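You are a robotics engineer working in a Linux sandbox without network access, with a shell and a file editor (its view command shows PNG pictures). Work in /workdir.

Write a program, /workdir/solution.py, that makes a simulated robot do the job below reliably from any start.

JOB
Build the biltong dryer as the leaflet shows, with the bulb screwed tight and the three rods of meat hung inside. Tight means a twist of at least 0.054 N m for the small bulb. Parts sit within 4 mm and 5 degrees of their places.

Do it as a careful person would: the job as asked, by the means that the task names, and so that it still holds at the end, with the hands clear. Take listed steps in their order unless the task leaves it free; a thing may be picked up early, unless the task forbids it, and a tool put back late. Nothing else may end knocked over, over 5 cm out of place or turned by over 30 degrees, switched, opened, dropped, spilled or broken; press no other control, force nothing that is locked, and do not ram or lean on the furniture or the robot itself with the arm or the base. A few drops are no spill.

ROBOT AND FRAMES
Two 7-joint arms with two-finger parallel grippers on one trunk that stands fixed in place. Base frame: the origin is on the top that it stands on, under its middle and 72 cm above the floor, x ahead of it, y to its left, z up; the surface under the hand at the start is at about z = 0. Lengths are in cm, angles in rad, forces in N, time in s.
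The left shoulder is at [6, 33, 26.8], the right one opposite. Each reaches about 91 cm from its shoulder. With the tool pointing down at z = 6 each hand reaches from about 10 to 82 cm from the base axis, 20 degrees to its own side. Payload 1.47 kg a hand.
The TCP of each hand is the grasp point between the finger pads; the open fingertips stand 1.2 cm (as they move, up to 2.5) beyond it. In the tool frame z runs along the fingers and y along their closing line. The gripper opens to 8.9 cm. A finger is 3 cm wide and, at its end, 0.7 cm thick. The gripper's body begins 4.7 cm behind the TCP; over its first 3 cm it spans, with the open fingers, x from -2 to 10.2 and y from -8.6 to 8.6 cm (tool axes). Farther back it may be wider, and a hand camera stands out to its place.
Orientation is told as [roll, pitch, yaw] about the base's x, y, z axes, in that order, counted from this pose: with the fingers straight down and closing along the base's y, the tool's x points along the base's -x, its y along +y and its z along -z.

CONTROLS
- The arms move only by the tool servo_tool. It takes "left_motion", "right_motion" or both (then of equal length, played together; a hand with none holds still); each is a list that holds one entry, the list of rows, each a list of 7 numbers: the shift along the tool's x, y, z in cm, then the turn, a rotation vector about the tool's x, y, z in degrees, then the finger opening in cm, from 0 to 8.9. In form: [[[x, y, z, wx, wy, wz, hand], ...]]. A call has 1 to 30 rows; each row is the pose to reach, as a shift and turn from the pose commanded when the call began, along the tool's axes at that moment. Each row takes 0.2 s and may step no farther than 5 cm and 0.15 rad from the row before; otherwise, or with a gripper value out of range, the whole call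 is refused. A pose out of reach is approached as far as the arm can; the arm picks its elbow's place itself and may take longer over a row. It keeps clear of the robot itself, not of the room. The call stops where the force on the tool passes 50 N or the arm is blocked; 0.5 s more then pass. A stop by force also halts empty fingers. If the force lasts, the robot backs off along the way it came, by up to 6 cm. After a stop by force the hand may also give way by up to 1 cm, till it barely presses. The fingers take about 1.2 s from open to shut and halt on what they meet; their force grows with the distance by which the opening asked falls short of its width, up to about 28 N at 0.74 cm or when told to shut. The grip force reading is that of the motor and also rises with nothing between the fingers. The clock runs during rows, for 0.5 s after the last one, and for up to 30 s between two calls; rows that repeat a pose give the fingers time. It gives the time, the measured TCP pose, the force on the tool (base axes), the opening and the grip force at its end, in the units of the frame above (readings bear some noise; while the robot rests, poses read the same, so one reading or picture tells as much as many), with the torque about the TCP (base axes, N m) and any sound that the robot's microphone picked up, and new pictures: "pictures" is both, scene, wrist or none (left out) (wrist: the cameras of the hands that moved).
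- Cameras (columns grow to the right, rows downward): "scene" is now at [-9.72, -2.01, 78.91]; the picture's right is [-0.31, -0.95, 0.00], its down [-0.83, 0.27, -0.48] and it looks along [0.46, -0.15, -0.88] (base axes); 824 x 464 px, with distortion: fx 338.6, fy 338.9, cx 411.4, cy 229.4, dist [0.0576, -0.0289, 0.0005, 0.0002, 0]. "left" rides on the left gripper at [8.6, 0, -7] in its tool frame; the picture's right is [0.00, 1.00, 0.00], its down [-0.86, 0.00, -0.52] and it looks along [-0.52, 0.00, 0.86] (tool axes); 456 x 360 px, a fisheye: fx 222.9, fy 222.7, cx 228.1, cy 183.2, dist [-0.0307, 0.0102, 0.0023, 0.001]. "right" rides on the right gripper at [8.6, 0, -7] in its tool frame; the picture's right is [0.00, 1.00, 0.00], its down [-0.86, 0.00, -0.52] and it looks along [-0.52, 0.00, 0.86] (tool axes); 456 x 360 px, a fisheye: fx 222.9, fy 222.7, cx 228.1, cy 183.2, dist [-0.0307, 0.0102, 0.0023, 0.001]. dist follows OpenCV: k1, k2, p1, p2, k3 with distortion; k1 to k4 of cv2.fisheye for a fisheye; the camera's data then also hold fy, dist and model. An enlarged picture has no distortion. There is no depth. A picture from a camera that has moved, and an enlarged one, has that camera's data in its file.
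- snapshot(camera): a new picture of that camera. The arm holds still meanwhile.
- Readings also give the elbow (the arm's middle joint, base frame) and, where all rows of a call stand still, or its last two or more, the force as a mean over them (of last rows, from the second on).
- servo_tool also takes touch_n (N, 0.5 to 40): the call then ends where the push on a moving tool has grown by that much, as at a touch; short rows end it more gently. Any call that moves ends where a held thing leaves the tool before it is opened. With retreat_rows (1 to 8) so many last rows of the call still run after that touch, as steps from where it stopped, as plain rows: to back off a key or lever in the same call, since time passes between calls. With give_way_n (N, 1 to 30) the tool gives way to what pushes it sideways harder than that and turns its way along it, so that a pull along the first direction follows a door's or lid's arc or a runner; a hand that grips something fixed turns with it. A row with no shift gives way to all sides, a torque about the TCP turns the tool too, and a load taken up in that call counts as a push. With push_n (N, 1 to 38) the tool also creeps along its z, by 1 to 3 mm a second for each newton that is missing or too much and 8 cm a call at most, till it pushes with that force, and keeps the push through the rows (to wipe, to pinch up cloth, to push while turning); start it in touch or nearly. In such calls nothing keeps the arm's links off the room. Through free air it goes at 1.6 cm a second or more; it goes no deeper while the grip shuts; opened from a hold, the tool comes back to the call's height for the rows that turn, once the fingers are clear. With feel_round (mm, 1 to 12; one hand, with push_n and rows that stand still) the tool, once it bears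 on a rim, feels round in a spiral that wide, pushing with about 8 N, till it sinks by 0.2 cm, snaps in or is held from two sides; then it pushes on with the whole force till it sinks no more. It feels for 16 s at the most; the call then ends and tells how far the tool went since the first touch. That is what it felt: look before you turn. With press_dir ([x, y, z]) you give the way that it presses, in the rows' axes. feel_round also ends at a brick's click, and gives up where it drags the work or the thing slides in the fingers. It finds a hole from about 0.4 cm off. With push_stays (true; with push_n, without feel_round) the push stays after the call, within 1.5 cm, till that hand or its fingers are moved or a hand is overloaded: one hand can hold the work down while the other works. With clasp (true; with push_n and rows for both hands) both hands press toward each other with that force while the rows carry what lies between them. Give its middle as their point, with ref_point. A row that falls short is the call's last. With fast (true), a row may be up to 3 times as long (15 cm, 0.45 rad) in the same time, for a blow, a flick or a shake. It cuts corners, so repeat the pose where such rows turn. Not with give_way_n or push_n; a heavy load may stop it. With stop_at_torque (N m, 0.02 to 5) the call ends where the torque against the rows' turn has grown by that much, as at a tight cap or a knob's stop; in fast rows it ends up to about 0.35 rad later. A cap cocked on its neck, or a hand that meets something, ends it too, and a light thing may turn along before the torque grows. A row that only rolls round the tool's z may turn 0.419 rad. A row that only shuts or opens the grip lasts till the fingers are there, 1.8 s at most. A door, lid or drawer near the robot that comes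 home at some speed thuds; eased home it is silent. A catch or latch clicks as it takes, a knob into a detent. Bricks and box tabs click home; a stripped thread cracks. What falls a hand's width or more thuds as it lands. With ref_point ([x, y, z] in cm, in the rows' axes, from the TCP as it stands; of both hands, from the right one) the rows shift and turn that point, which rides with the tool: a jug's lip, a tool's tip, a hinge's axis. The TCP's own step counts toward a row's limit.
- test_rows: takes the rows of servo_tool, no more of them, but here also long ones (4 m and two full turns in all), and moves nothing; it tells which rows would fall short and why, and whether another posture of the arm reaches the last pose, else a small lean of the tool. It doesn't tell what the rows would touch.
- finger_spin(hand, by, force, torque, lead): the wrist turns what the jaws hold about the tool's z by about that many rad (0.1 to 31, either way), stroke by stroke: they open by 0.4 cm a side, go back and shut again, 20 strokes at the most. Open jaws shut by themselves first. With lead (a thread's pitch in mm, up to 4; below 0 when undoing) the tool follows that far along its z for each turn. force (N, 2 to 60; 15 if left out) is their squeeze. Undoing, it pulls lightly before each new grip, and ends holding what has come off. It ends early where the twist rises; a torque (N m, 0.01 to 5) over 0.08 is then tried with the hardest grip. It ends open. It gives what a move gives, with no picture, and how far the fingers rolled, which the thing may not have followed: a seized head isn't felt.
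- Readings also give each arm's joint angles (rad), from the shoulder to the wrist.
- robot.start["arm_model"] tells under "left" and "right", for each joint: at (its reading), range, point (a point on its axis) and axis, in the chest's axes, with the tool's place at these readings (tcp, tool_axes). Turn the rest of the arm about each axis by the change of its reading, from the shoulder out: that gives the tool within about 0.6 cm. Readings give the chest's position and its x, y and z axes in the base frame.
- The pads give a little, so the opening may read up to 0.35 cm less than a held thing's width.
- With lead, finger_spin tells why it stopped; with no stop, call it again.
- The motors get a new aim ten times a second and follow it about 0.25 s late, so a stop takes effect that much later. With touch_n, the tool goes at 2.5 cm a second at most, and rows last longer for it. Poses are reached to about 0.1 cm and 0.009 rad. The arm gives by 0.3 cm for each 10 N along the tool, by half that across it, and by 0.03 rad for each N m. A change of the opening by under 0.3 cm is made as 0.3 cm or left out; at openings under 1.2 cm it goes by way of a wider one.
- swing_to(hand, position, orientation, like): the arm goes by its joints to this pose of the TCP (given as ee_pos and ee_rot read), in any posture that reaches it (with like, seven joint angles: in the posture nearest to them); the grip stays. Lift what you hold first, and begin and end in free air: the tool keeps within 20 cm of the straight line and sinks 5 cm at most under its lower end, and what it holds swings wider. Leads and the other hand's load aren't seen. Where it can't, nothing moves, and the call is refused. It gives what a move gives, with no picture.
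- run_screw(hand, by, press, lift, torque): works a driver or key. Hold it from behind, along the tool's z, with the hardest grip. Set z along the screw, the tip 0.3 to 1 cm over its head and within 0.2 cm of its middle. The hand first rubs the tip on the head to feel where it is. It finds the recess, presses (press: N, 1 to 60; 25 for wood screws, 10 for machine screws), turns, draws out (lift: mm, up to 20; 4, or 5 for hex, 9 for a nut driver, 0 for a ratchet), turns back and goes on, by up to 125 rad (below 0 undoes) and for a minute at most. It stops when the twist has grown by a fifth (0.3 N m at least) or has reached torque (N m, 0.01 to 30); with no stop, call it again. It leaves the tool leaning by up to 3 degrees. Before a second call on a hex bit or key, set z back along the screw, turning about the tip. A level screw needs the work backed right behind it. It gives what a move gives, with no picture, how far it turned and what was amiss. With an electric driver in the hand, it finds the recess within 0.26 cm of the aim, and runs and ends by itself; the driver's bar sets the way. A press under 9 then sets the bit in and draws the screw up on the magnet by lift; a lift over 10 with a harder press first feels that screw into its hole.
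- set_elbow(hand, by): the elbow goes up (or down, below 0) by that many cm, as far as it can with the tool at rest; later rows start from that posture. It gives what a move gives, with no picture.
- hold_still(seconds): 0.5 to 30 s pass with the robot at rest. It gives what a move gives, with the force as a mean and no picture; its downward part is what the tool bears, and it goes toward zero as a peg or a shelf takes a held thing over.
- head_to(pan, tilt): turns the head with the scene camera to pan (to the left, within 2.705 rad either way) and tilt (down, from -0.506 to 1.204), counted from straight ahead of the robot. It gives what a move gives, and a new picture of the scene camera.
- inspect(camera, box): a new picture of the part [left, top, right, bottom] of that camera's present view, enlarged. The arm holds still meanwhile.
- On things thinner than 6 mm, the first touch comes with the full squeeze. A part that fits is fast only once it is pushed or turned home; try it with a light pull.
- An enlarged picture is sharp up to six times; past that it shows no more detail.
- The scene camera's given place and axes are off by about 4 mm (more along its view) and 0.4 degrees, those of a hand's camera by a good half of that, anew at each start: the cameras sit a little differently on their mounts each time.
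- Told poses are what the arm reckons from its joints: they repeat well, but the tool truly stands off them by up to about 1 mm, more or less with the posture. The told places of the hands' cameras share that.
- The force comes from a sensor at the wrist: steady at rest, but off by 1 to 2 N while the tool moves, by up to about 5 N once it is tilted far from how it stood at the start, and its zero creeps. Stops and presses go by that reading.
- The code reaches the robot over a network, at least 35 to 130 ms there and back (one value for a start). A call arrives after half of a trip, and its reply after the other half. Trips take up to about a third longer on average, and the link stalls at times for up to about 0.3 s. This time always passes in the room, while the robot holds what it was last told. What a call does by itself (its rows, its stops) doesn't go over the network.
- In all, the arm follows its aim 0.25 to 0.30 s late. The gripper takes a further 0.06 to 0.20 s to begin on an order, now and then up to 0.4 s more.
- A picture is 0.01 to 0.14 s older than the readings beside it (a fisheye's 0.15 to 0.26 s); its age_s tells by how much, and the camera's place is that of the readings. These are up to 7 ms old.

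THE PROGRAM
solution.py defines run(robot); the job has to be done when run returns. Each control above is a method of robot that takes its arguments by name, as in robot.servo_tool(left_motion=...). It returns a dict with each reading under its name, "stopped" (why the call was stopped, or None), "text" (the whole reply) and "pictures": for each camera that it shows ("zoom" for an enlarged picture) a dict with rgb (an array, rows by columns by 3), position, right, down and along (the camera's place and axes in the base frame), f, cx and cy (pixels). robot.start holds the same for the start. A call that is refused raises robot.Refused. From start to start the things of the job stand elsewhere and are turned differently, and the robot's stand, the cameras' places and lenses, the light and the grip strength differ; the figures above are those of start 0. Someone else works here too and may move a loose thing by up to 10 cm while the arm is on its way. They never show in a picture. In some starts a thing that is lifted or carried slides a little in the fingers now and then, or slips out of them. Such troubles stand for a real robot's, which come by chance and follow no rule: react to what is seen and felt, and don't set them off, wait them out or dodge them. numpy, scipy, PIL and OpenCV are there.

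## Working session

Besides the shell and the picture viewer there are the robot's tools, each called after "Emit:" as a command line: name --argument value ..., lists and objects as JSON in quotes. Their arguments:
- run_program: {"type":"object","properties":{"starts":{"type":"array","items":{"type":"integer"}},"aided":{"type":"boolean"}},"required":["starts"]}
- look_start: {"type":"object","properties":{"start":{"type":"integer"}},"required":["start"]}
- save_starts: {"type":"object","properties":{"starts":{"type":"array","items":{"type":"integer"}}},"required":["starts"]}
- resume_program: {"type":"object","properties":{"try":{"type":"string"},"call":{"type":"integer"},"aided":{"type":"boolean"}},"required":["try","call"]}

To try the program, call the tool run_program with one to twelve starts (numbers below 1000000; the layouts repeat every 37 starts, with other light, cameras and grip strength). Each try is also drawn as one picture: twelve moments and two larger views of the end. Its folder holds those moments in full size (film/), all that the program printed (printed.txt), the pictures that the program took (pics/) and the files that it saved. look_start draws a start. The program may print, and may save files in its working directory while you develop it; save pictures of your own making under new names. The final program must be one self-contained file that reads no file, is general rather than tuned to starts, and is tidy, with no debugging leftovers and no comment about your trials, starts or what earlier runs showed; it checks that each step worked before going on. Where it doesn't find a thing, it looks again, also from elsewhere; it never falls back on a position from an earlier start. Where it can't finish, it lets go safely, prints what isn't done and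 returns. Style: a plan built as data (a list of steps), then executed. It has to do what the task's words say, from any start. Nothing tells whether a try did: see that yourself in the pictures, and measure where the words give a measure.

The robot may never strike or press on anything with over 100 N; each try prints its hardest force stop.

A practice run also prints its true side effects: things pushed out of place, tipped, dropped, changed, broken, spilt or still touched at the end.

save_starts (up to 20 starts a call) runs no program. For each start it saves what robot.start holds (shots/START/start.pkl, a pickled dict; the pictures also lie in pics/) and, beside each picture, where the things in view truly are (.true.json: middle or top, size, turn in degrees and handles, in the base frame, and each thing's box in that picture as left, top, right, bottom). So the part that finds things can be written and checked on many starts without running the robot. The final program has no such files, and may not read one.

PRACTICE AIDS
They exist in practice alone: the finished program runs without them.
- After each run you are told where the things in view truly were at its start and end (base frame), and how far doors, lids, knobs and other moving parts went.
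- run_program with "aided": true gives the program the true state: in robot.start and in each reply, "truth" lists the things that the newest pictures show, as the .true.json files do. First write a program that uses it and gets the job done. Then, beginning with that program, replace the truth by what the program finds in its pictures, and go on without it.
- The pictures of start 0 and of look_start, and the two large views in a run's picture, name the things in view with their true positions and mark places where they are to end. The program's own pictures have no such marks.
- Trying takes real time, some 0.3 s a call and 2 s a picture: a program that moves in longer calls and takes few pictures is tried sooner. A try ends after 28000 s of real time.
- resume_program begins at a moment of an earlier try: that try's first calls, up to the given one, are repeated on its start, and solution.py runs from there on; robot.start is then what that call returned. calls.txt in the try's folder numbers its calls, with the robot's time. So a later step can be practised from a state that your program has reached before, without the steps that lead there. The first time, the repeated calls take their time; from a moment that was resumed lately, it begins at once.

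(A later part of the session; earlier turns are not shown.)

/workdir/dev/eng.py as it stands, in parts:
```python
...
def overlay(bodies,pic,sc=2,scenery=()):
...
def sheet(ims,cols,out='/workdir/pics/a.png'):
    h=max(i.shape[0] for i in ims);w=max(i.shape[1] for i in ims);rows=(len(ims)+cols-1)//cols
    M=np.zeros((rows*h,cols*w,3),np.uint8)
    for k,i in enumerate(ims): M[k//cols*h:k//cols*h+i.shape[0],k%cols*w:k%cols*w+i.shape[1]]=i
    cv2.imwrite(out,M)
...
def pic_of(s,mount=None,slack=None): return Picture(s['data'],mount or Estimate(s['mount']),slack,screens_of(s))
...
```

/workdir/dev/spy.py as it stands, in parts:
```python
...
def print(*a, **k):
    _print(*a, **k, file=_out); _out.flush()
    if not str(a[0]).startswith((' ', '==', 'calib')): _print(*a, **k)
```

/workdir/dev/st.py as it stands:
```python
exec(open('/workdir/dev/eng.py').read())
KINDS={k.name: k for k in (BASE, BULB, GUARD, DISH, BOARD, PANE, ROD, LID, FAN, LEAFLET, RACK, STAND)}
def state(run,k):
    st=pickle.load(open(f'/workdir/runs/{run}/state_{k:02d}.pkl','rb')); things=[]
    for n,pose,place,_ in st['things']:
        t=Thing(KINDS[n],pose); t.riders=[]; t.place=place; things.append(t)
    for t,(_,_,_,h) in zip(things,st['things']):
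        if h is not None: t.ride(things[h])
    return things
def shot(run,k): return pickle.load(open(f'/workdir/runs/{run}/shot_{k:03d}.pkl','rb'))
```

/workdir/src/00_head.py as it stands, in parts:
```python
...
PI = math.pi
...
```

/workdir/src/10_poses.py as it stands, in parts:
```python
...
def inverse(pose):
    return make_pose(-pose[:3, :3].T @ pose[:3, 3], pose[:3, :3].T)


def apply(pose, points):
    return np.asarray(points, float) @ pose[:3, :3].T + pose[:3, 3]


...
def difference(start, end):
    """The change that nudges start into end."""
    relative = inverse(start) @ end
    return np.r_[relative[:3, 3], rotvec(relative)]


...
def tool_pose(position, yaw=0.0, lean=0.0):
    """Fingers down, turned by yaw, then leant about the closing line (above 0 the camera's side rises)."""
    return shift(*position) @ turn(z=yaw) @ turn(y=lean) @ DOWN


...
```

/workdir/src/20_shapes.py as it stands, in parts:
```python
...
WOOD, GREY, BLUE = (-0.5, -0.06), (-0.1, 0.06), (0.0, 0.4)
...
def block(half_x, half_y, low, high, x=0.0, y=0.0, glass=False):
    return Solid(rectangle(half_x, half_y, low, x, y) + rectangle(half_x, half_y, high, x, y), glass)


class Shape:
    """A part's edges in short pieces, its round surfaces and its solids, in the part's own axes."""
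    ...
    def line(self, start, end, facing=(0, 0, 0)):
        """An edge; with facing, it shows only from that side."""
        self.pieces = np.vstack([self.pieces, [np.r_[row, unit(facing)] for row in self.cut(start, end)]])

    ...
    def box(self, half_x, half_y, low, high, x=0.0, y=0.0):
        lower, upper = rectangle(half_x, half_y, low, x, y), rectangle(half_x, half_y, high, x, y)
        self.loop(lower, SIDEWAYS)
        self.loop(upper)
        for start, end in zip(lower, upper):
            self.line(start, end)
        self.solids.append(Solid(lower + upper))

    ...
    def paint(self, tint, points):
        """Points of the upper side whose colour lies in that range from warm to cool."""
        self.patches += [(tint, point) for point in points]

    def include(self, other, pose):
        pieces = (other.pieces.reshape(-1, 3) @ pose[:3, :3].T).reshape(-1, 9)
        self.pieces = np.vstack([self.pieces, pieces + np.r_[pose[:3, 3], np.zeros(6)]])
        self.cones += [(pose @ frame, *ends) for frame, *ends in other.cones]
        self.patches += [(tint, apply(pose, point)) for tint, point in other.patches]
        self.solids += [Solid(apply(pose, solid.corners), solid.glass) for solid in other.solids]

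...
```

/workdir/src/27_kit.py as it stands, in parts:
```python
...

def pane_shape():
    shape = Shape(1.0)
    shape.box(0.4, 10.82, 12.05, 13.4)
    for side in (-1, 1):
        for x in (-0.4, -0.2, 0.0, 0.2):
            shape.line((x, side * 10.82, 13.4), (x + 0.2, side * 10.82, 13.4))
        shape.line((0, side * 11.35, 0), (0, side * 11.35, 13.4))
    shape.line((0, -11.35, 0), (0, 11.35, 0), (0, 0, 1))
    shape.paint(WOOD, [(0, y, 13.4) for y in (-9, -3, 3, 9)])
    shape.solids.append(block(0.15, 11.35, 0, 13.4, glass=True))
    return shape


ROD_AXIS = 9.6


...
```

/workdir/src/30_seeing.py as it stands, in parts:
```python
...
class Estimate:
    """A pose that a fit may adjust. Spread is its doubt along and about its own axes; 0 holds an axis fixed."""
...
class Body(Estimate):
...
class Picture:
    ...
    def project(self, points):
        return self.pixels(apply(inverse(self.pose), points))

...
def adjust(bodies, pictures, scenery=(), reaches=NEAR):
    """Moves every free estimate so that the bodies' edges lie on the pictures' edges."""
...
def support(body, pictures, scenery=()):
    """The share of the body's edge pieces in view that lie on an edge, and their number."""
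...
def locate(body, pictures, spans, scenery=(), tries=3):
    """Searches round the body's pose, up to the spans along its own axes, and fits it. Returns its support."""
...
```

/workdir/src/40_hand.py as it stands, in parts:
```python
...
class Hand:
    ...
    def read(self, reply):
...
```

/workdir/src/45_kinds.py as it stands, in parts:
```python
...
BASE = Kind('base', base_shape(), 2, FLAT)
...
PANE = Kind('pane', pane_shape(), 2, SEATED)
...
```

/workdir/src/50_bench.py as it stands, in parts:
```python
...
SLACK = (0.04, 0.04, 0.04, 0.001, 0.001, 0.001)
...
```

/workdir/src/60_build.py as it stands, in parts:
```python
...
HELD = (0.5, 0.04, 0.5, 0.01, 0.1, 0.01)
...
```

View /workdir/pics/a.png

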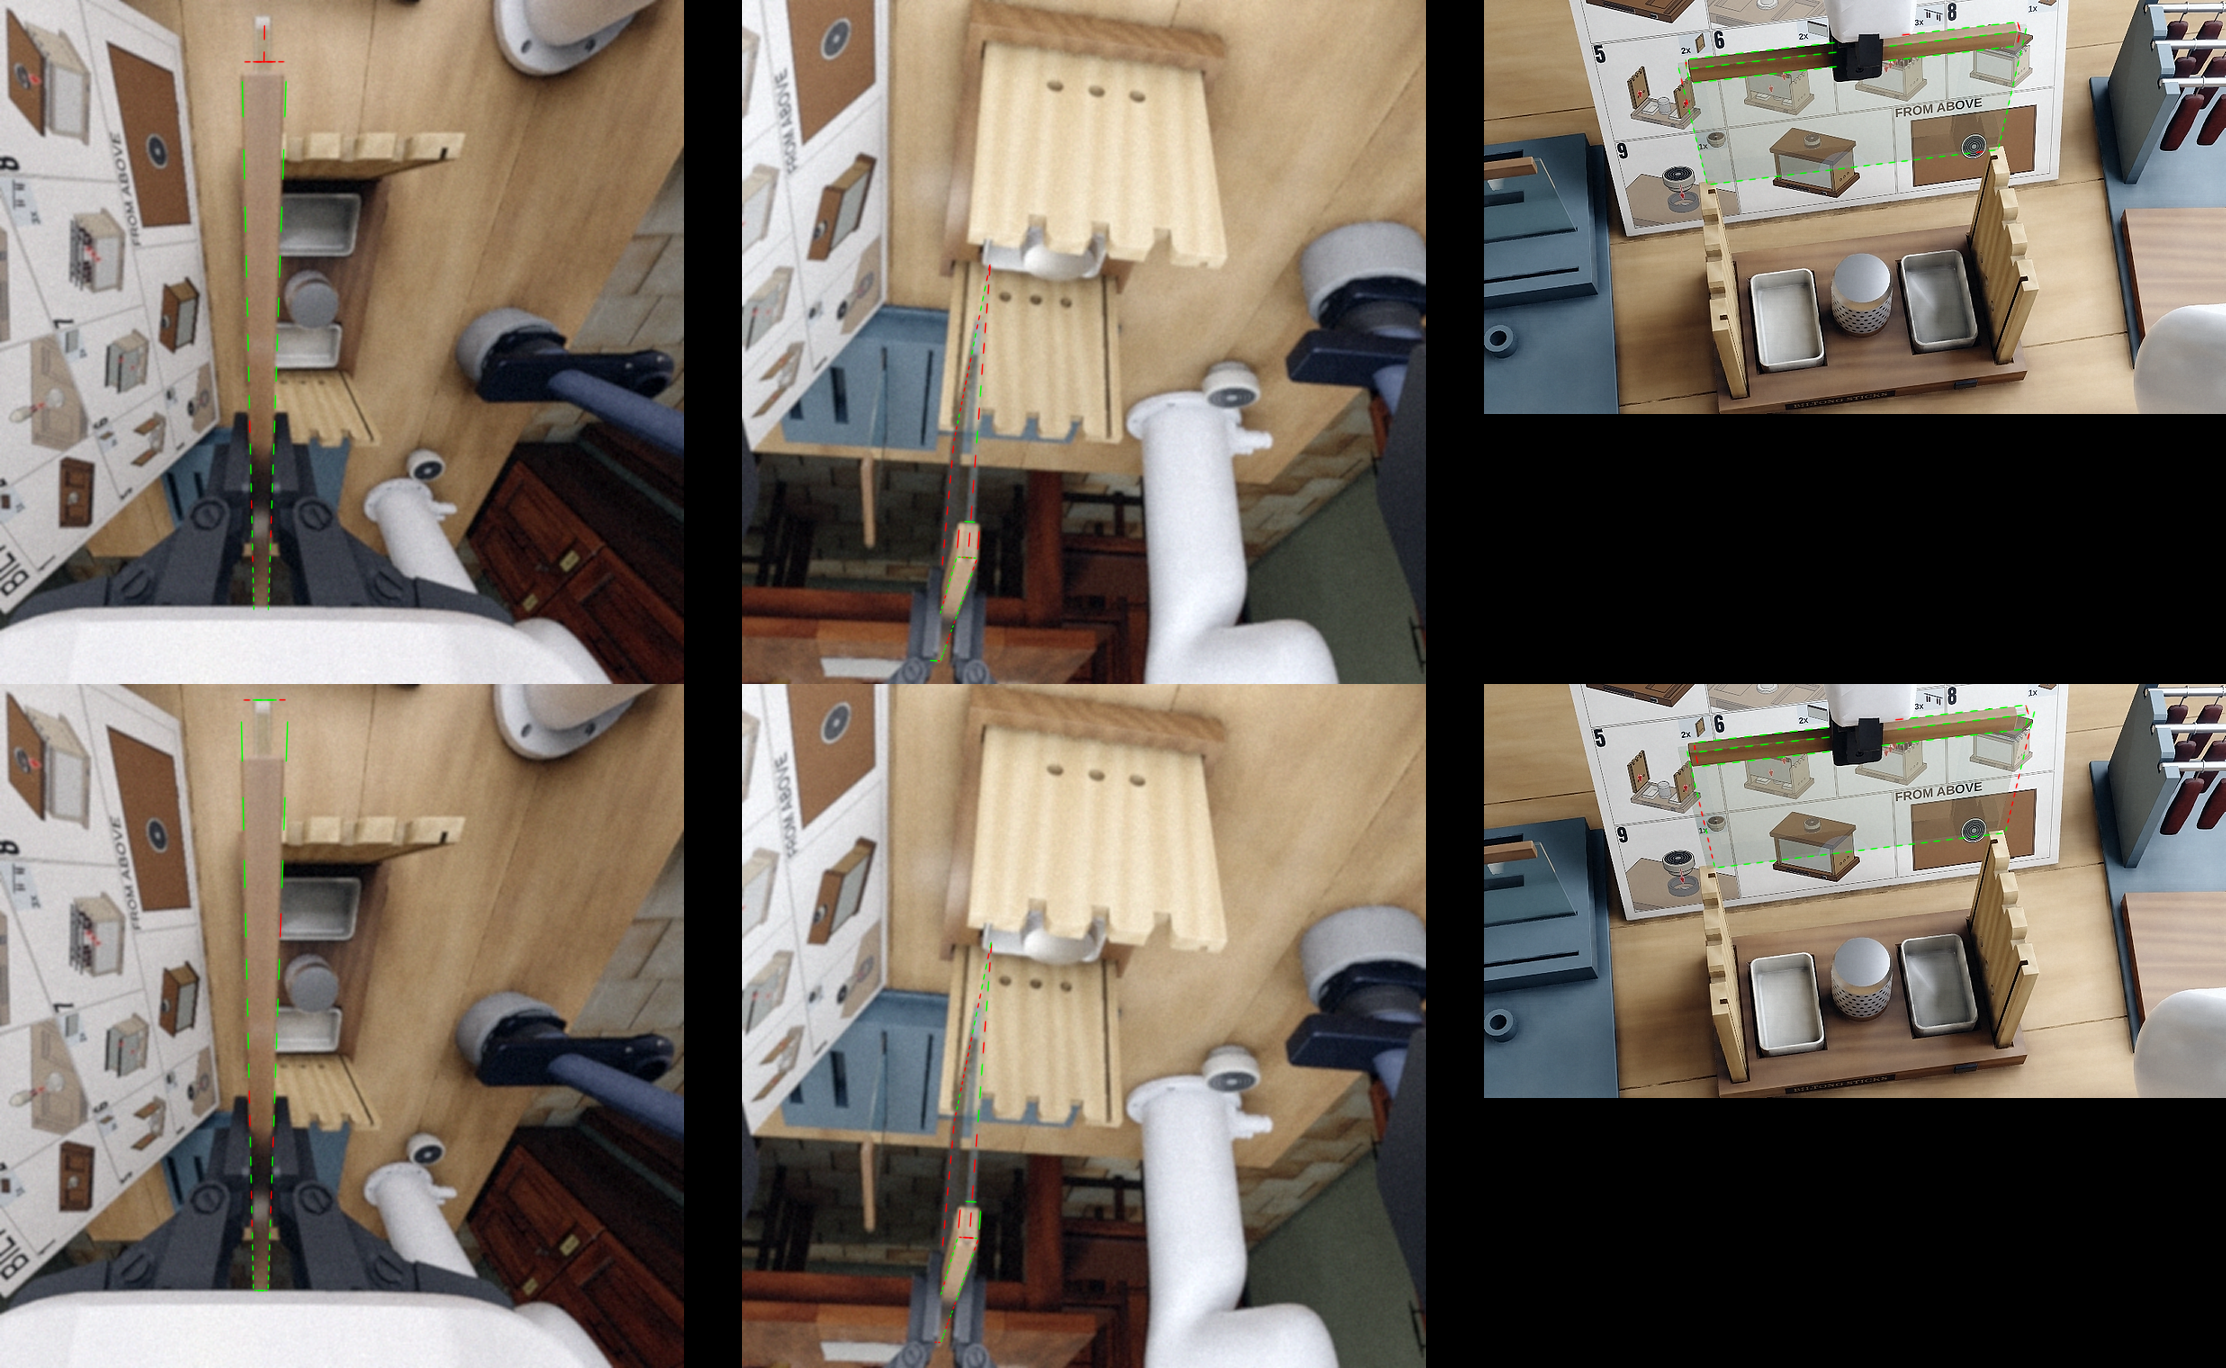

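```bash
cd /workdir && python3 - <<'EOF'
import re
s=open('src/27_kit.py').read()
old=s[s.index('def pane_shape'):s.index('ROD_AXIS = ')]
new='''def pane_shape():
    shape = Shape(1.0)
    shape.box(0.4, 10.66, 12.05, 13.4)
    for side in (-1, 1):
        for y, half in ((10.66, 0.4), (11.35, 0.15)):
            for x in np.linspace(-half, half, 5)[:-1]:
                shape.line((x, side * y, 13.4), (x + half / 2, side * y, 13.4))
        shape.line((0, side * 11.35, 0), (0, side * 11.35, 13.4))
    shape.line((0, -11.35, 0), (0, 11.35, 0), (0, 0, 1))
    shape.paint(WOOD, [(0, y, 13.4) for y in (-9, -3, 3, 9)])
    shape.solids.append(block(0.15, 11.35, 0, 13.4, glass=True))
    return shape


'''
open('src/27_kit.py','w').write(s.replace(old,new))
EOF
grep -h -A3 -m1 '"window pane"' shots/0/pics/000_scene.true.json | head -5
cat > dev/t13.py <<'EOF'
exec(open('/workdir/dev/st.py').read())
ims=[]
for run,st,k0 in (('018_start2',6,80),('018_start2',7,93),('018_start1',6,80),('018_start1',7,90),('018_start1',7,93),('018_start1',7,96)):
    T=state(run,st); S=[shot(run,k) for k in (k0,k0+1,k0+2)]
    P=[pic_of(s) for s in S]
    hp=S[0]['hands']['left'][0]
    grip=tool_pose((0,0,13.8),PI/2)
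    scen=[t for t in T if t.holder and t.holder.kind is BASE]+[T[0]]
    held=Body(Shape(),hp,HELD); held.shape.include(PANE.shape,inverse(grip))
    sh=locate(held,P,(1.2,0,1.2,0,0.2,0),scen)
    print(run,k0,'%.2f'%sh,difference(hp,held.pose),[support(held,[p],scen) for p in P])
    for p in P: p.slack=Estimate(np.eye(4),SLACK)
    adjust([held],P,scen); print('      ',difference(hp,held.pose))
    ims+=[overlay([held],P[0],3,scen)[:330,420:660]]
    ims+=[overlay([held],P[1],3,scen)[950:1280,320:560]]
sheet(ims,6)
EOF
python3 dev/t13.py
```

```text
{"time_s": 0.0, "things": [{"name": "dryer base", "centre": [31.0, -13.5, 2.2], "size": [26.8, 15.5, 4.4], "yaw": -90.0, "tilt": 0, "foot_top_z": [0.0, 4.4], "box": [349, 192, 466, 272]}, {"name": "bulb guard", "centre": [14.9, 19.5, 3.3], "size": [5.1, 5.1, 6.6], "yaw": 173.0, "tilt": 0, "foot_top_z": [0.0, 6.6], "box": [268, 314, 302, 345]}, {"name": "drip dish", "centre": [19.7, 35.7, 1.7], "size": [5.6, 9.0, 2.6], "yaw": -165.0, "tilt": 7, "foot_top_z": [0.0, 3.5], "box": [181, 312, 234, 357]}, {"name": "end board", "centre": [48.1, 23.0, 8.1], "size": [1.2, 13.0, 14.8], "yaw": 180.0, "tilt": 0, "foot_top_z": [0.7, 15.5], "box": [201, 173, 280, 218]}, {"name": "window pane", "centre": [39.5, 23.0, 7.4], "size": [22.7, 0.8, 13.4], "yaw": -90.0, "tilt": 0, "foot_top_z": [0.7, 14.1], "box": [184, 202, 303, 252]}, {"name": "drip dish", "centre": [32.5, 38.8, 1.8], "size": [5.6, 9.0, 2.6], "yaw": 174.0, "tilt": 6, "foot_top_z": [0.0, 3.6], "box": [169, 268, 215, 301]}, {"name": "end board", "centre": [52.7, 23.0, 8.1], "size": [1.2, 13.0, 14.8], "yaw": 180.0, "tilt": 0, "foot_top_z": [0.7, 15.5], "box": [200, 159, 277, 191]}, {"name": "window pane", "centre": [43.7, 23.0, 7.4], "size": [22.7, 0.8, 13.4], "yaw": -90.0, "tilt":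 0, "foot_top_z": [0.7, 14.1], "box": [185, 188, 300, 237]}, {"name": "rod of biltong", "centre": [44.6, -51.1, 8.6], "size": [24.0, 0.9, 10.0], "yaw": -88.0, "tilt": 0, "foot_top_z": [3.6, 13.6], "box": [485, 113, 568, 161]}, {"name": "rod of biltong", "centre": [48.8, -51.0, 8.6], "size": [24.0, 0.9, 10.0], "yaw": -88.0, "tilt": 0, "foot_top_z": [3.6, 13.6], "box": [478, 103, 559, 141]}, {"name": "rod of biltong", "centre": [53.0, -50.8, 8.6], "size": [24.0, 0.9, 10.0], "yaw": -88.0, "tilt": 0, "foot_top_z": [3.6, 13.6], "box": [471, 93, 551, 129]}, {"name": "dryer lid", "centre": [23.8, -55.3, 2.3], "size": [26.0, 14.8, 3.2], "yaw": -5.0, "tilt": 0, "foot_top_z": [0.7, 3.9], "box": [520, 166, 598, 252]}, {"name": "round fan", "centre": [25.5, 16.0, 2.2], "size": [5.6, 5.6, 3.0], "yaw": -90.0, "tilt": 0, "foot_top_z": [0.7, 3.7], "box": [281, 269, 308, 294]}, {"name": "small bulb", "centre": [34.1, 19.0, 3.3], "size": [2.6, 2.6, 4.9], "yaw": -90.0, "tilt": 0, "foot_top_z": [0.8, 5.7], "box": [269, 246, 282, 258]}, {"name": "biltong dryer leaflet", "centre": [53.3, -14.1, 13.3], "size": [42.0, 19.3, 26.5], "yaw": -89.0, "tilt": 0, "foot_top_z": [0.0, 26.5], "box": [279, 58, 466, 215]}, {"name": "panel rack", "centre": [38.5, 23.0, 1.6], "size": [27.6, 32.6, 3.1], "yaw": -90.0, "tilt": 0, "foot_top_z": [0.0, 3.1], "box": [202, 180, 329, 320]}]}
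018_start2 80 0.71 [-0.146 -0.007 -0.097 -0.005  0.002 -0.001] [(0.8333333333333334, 54), (0.4090909090909091, 88), (0.9557522123893806, 113)]
       [-0.138 -0.003 -0.093 -0.006  0.003 -0.   ]
018_start2 93 0.75 [-0.045 -0.005 -0.097 -0.012  0.002 -0.001] [(0.8490566037735849, 53), (0.5393258426966292, 89), (0.9491525423728814, 118)]
       [-0.05  -0.005 -0.085 -0.012  0.001 -0.001]
018_start1 80 0.74 [ 0.113  0.033 -0.106 -0.006  0.001  0.003] [(0.7450980392156863, 51), (0.5888888888888889, 90), (0.9304347826086956, 115)]
       [ 0.082  0.014 -0.118 -0.009 -0.002  0.001]
018_start1 90 0.78 [ 0.158 -0.028  1.098 -0.01  -0.007 -0.   ] [(0.8448275862068966, 58), (0.5476190476190477, 84), (0.9754098360655737, 122)]
       [ 0.095 -0.008  1.123 -0.011 -0.005  0.   ]
018_start1 93 0.79 [ 0.209 -0.039  1.061  0.007  0.001  0.   ] [(0.7818181818181819, 55), (0.7619047619047619, 84), (0.8852459016393442, 122)]
       [ 0.13  -0.024  1.098  0.006  0.001  0.001]
018_start1 96 0.75 [ 0.224 -0.035  0.997  0.004  0.001 -0.004] [(0.75, 56), (0.7108433734939759, 83), (0.8512396694214877, 121)]
       [ 0.152 -0.015  1.038  0.002  0.002 -0.003]
```

View /workdir/pics/a.png

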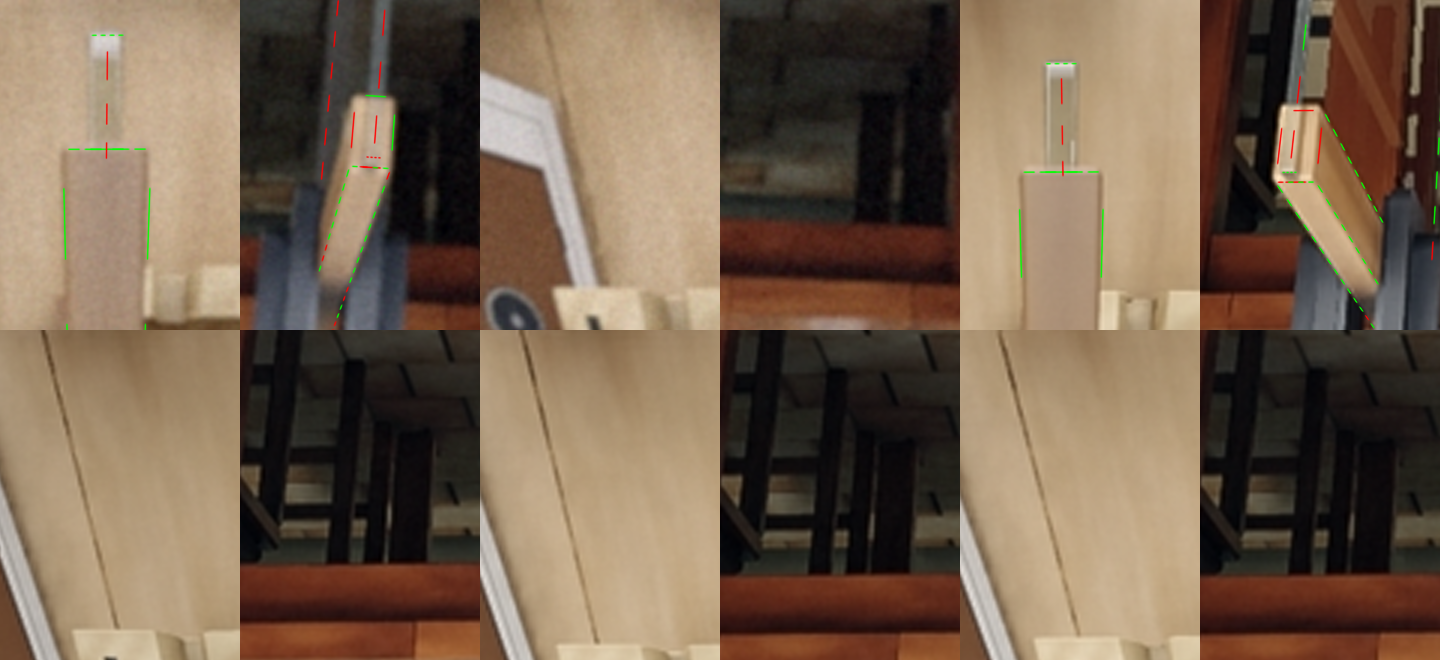

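```bash
cd /workdir && python3 - <<'EOF'
s=open('src/27_kit.py').read()
s=s.replace('''        shape.line((0, side * 11.35, 0), (0, side * 11.35, 13.4))
''','''        for x in (-0.15, 0.15):
            shape.line((x, side * 11.35, 0), (x, side * 11.35, 13.4), (0, side, 0))
        shape.line((0, side * 11.35, 0), (0, side * 11.35, 13.4), (0, -side, 0))
''')
open('src/27_kit.py','w').write(s)
s=open('dev/t13.py').read()
s=s.replace("ims+=[overlay([held],P[0],3,scen)[:330,420:660]]","").replace("ims+=[overlay([held],P[1],3,scen)[950:1280,320:560]]","c=P[1].project(apply(held.pose,(0,0,6)))*3; ims+=[overlay([held],P[1],3,scen)[max(0,int(c[1])-420):int(c[1])+300,max(0,int(c[0])-140):int(c[0])+140]]")
open('dev/t13.py','w').write(s)
EOF
python3 dev/t13.py
```

```text
018_start2 80 0.75 [-0.141 -0.009 -0.089 -0.004  0.002 -0.002] [(0.8703703703703703, 54), (0.5392156862745098, 102), (0.98, 100)]
       [-0.162 -0.005 -0.191 -0.003  0.002 -0.001]
018_start2 93 0.73 [-0.046 -0.005 -0.097 -0.011  0.001 -0.002] [(0.8679245283018868, 53), (0.5294117647058824, 102), (0.9428571428571428, 105)]
       [-0.063 -0.008 -0.119 -0.011  0.    -0.002]
018_start1 80 0.78 [ 0.144 -0.005 -0.081 -0.008 -0.005 -0.005] [(0.6785714285714286, 56), (0.9029126213592233, 103), (0.8137254901960784, 102)]
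       [ 0.138  0.    -0.075 -0.01  -0.004 -0.001]
018_start1 90 0.77 [ 0.149 -0.028  1.099 -0.01  -0.007 -0.001] [(0.8793103448275862, 58), (0.5773195876288659, 97), (0.963302752293578, 109)]
       [ 0.093 -0.013  1.098 -0.009 -0.007 -0.001]
018_start1 93 0.79 [ 0.221 -0.045  1.061 -0.013  0.001  0.   ] [(0.7543859649122807, 57), (0.711340206185567, 97), (0.9724770642201835, 109)]
       [ 0.129 -0.023  1.083 -0.013  0.002  0.   ]
018_start1 96 0.73 [ 0.21  -0.036  1.006  0.001  0.001 -0.001] [(0.8727272727272727, 55), (0.7291666666666666, 96), (0.7407407407407407, 108)]
       [ 0.156 -0.013  1.048  0.001  0.005 -0.001]
```

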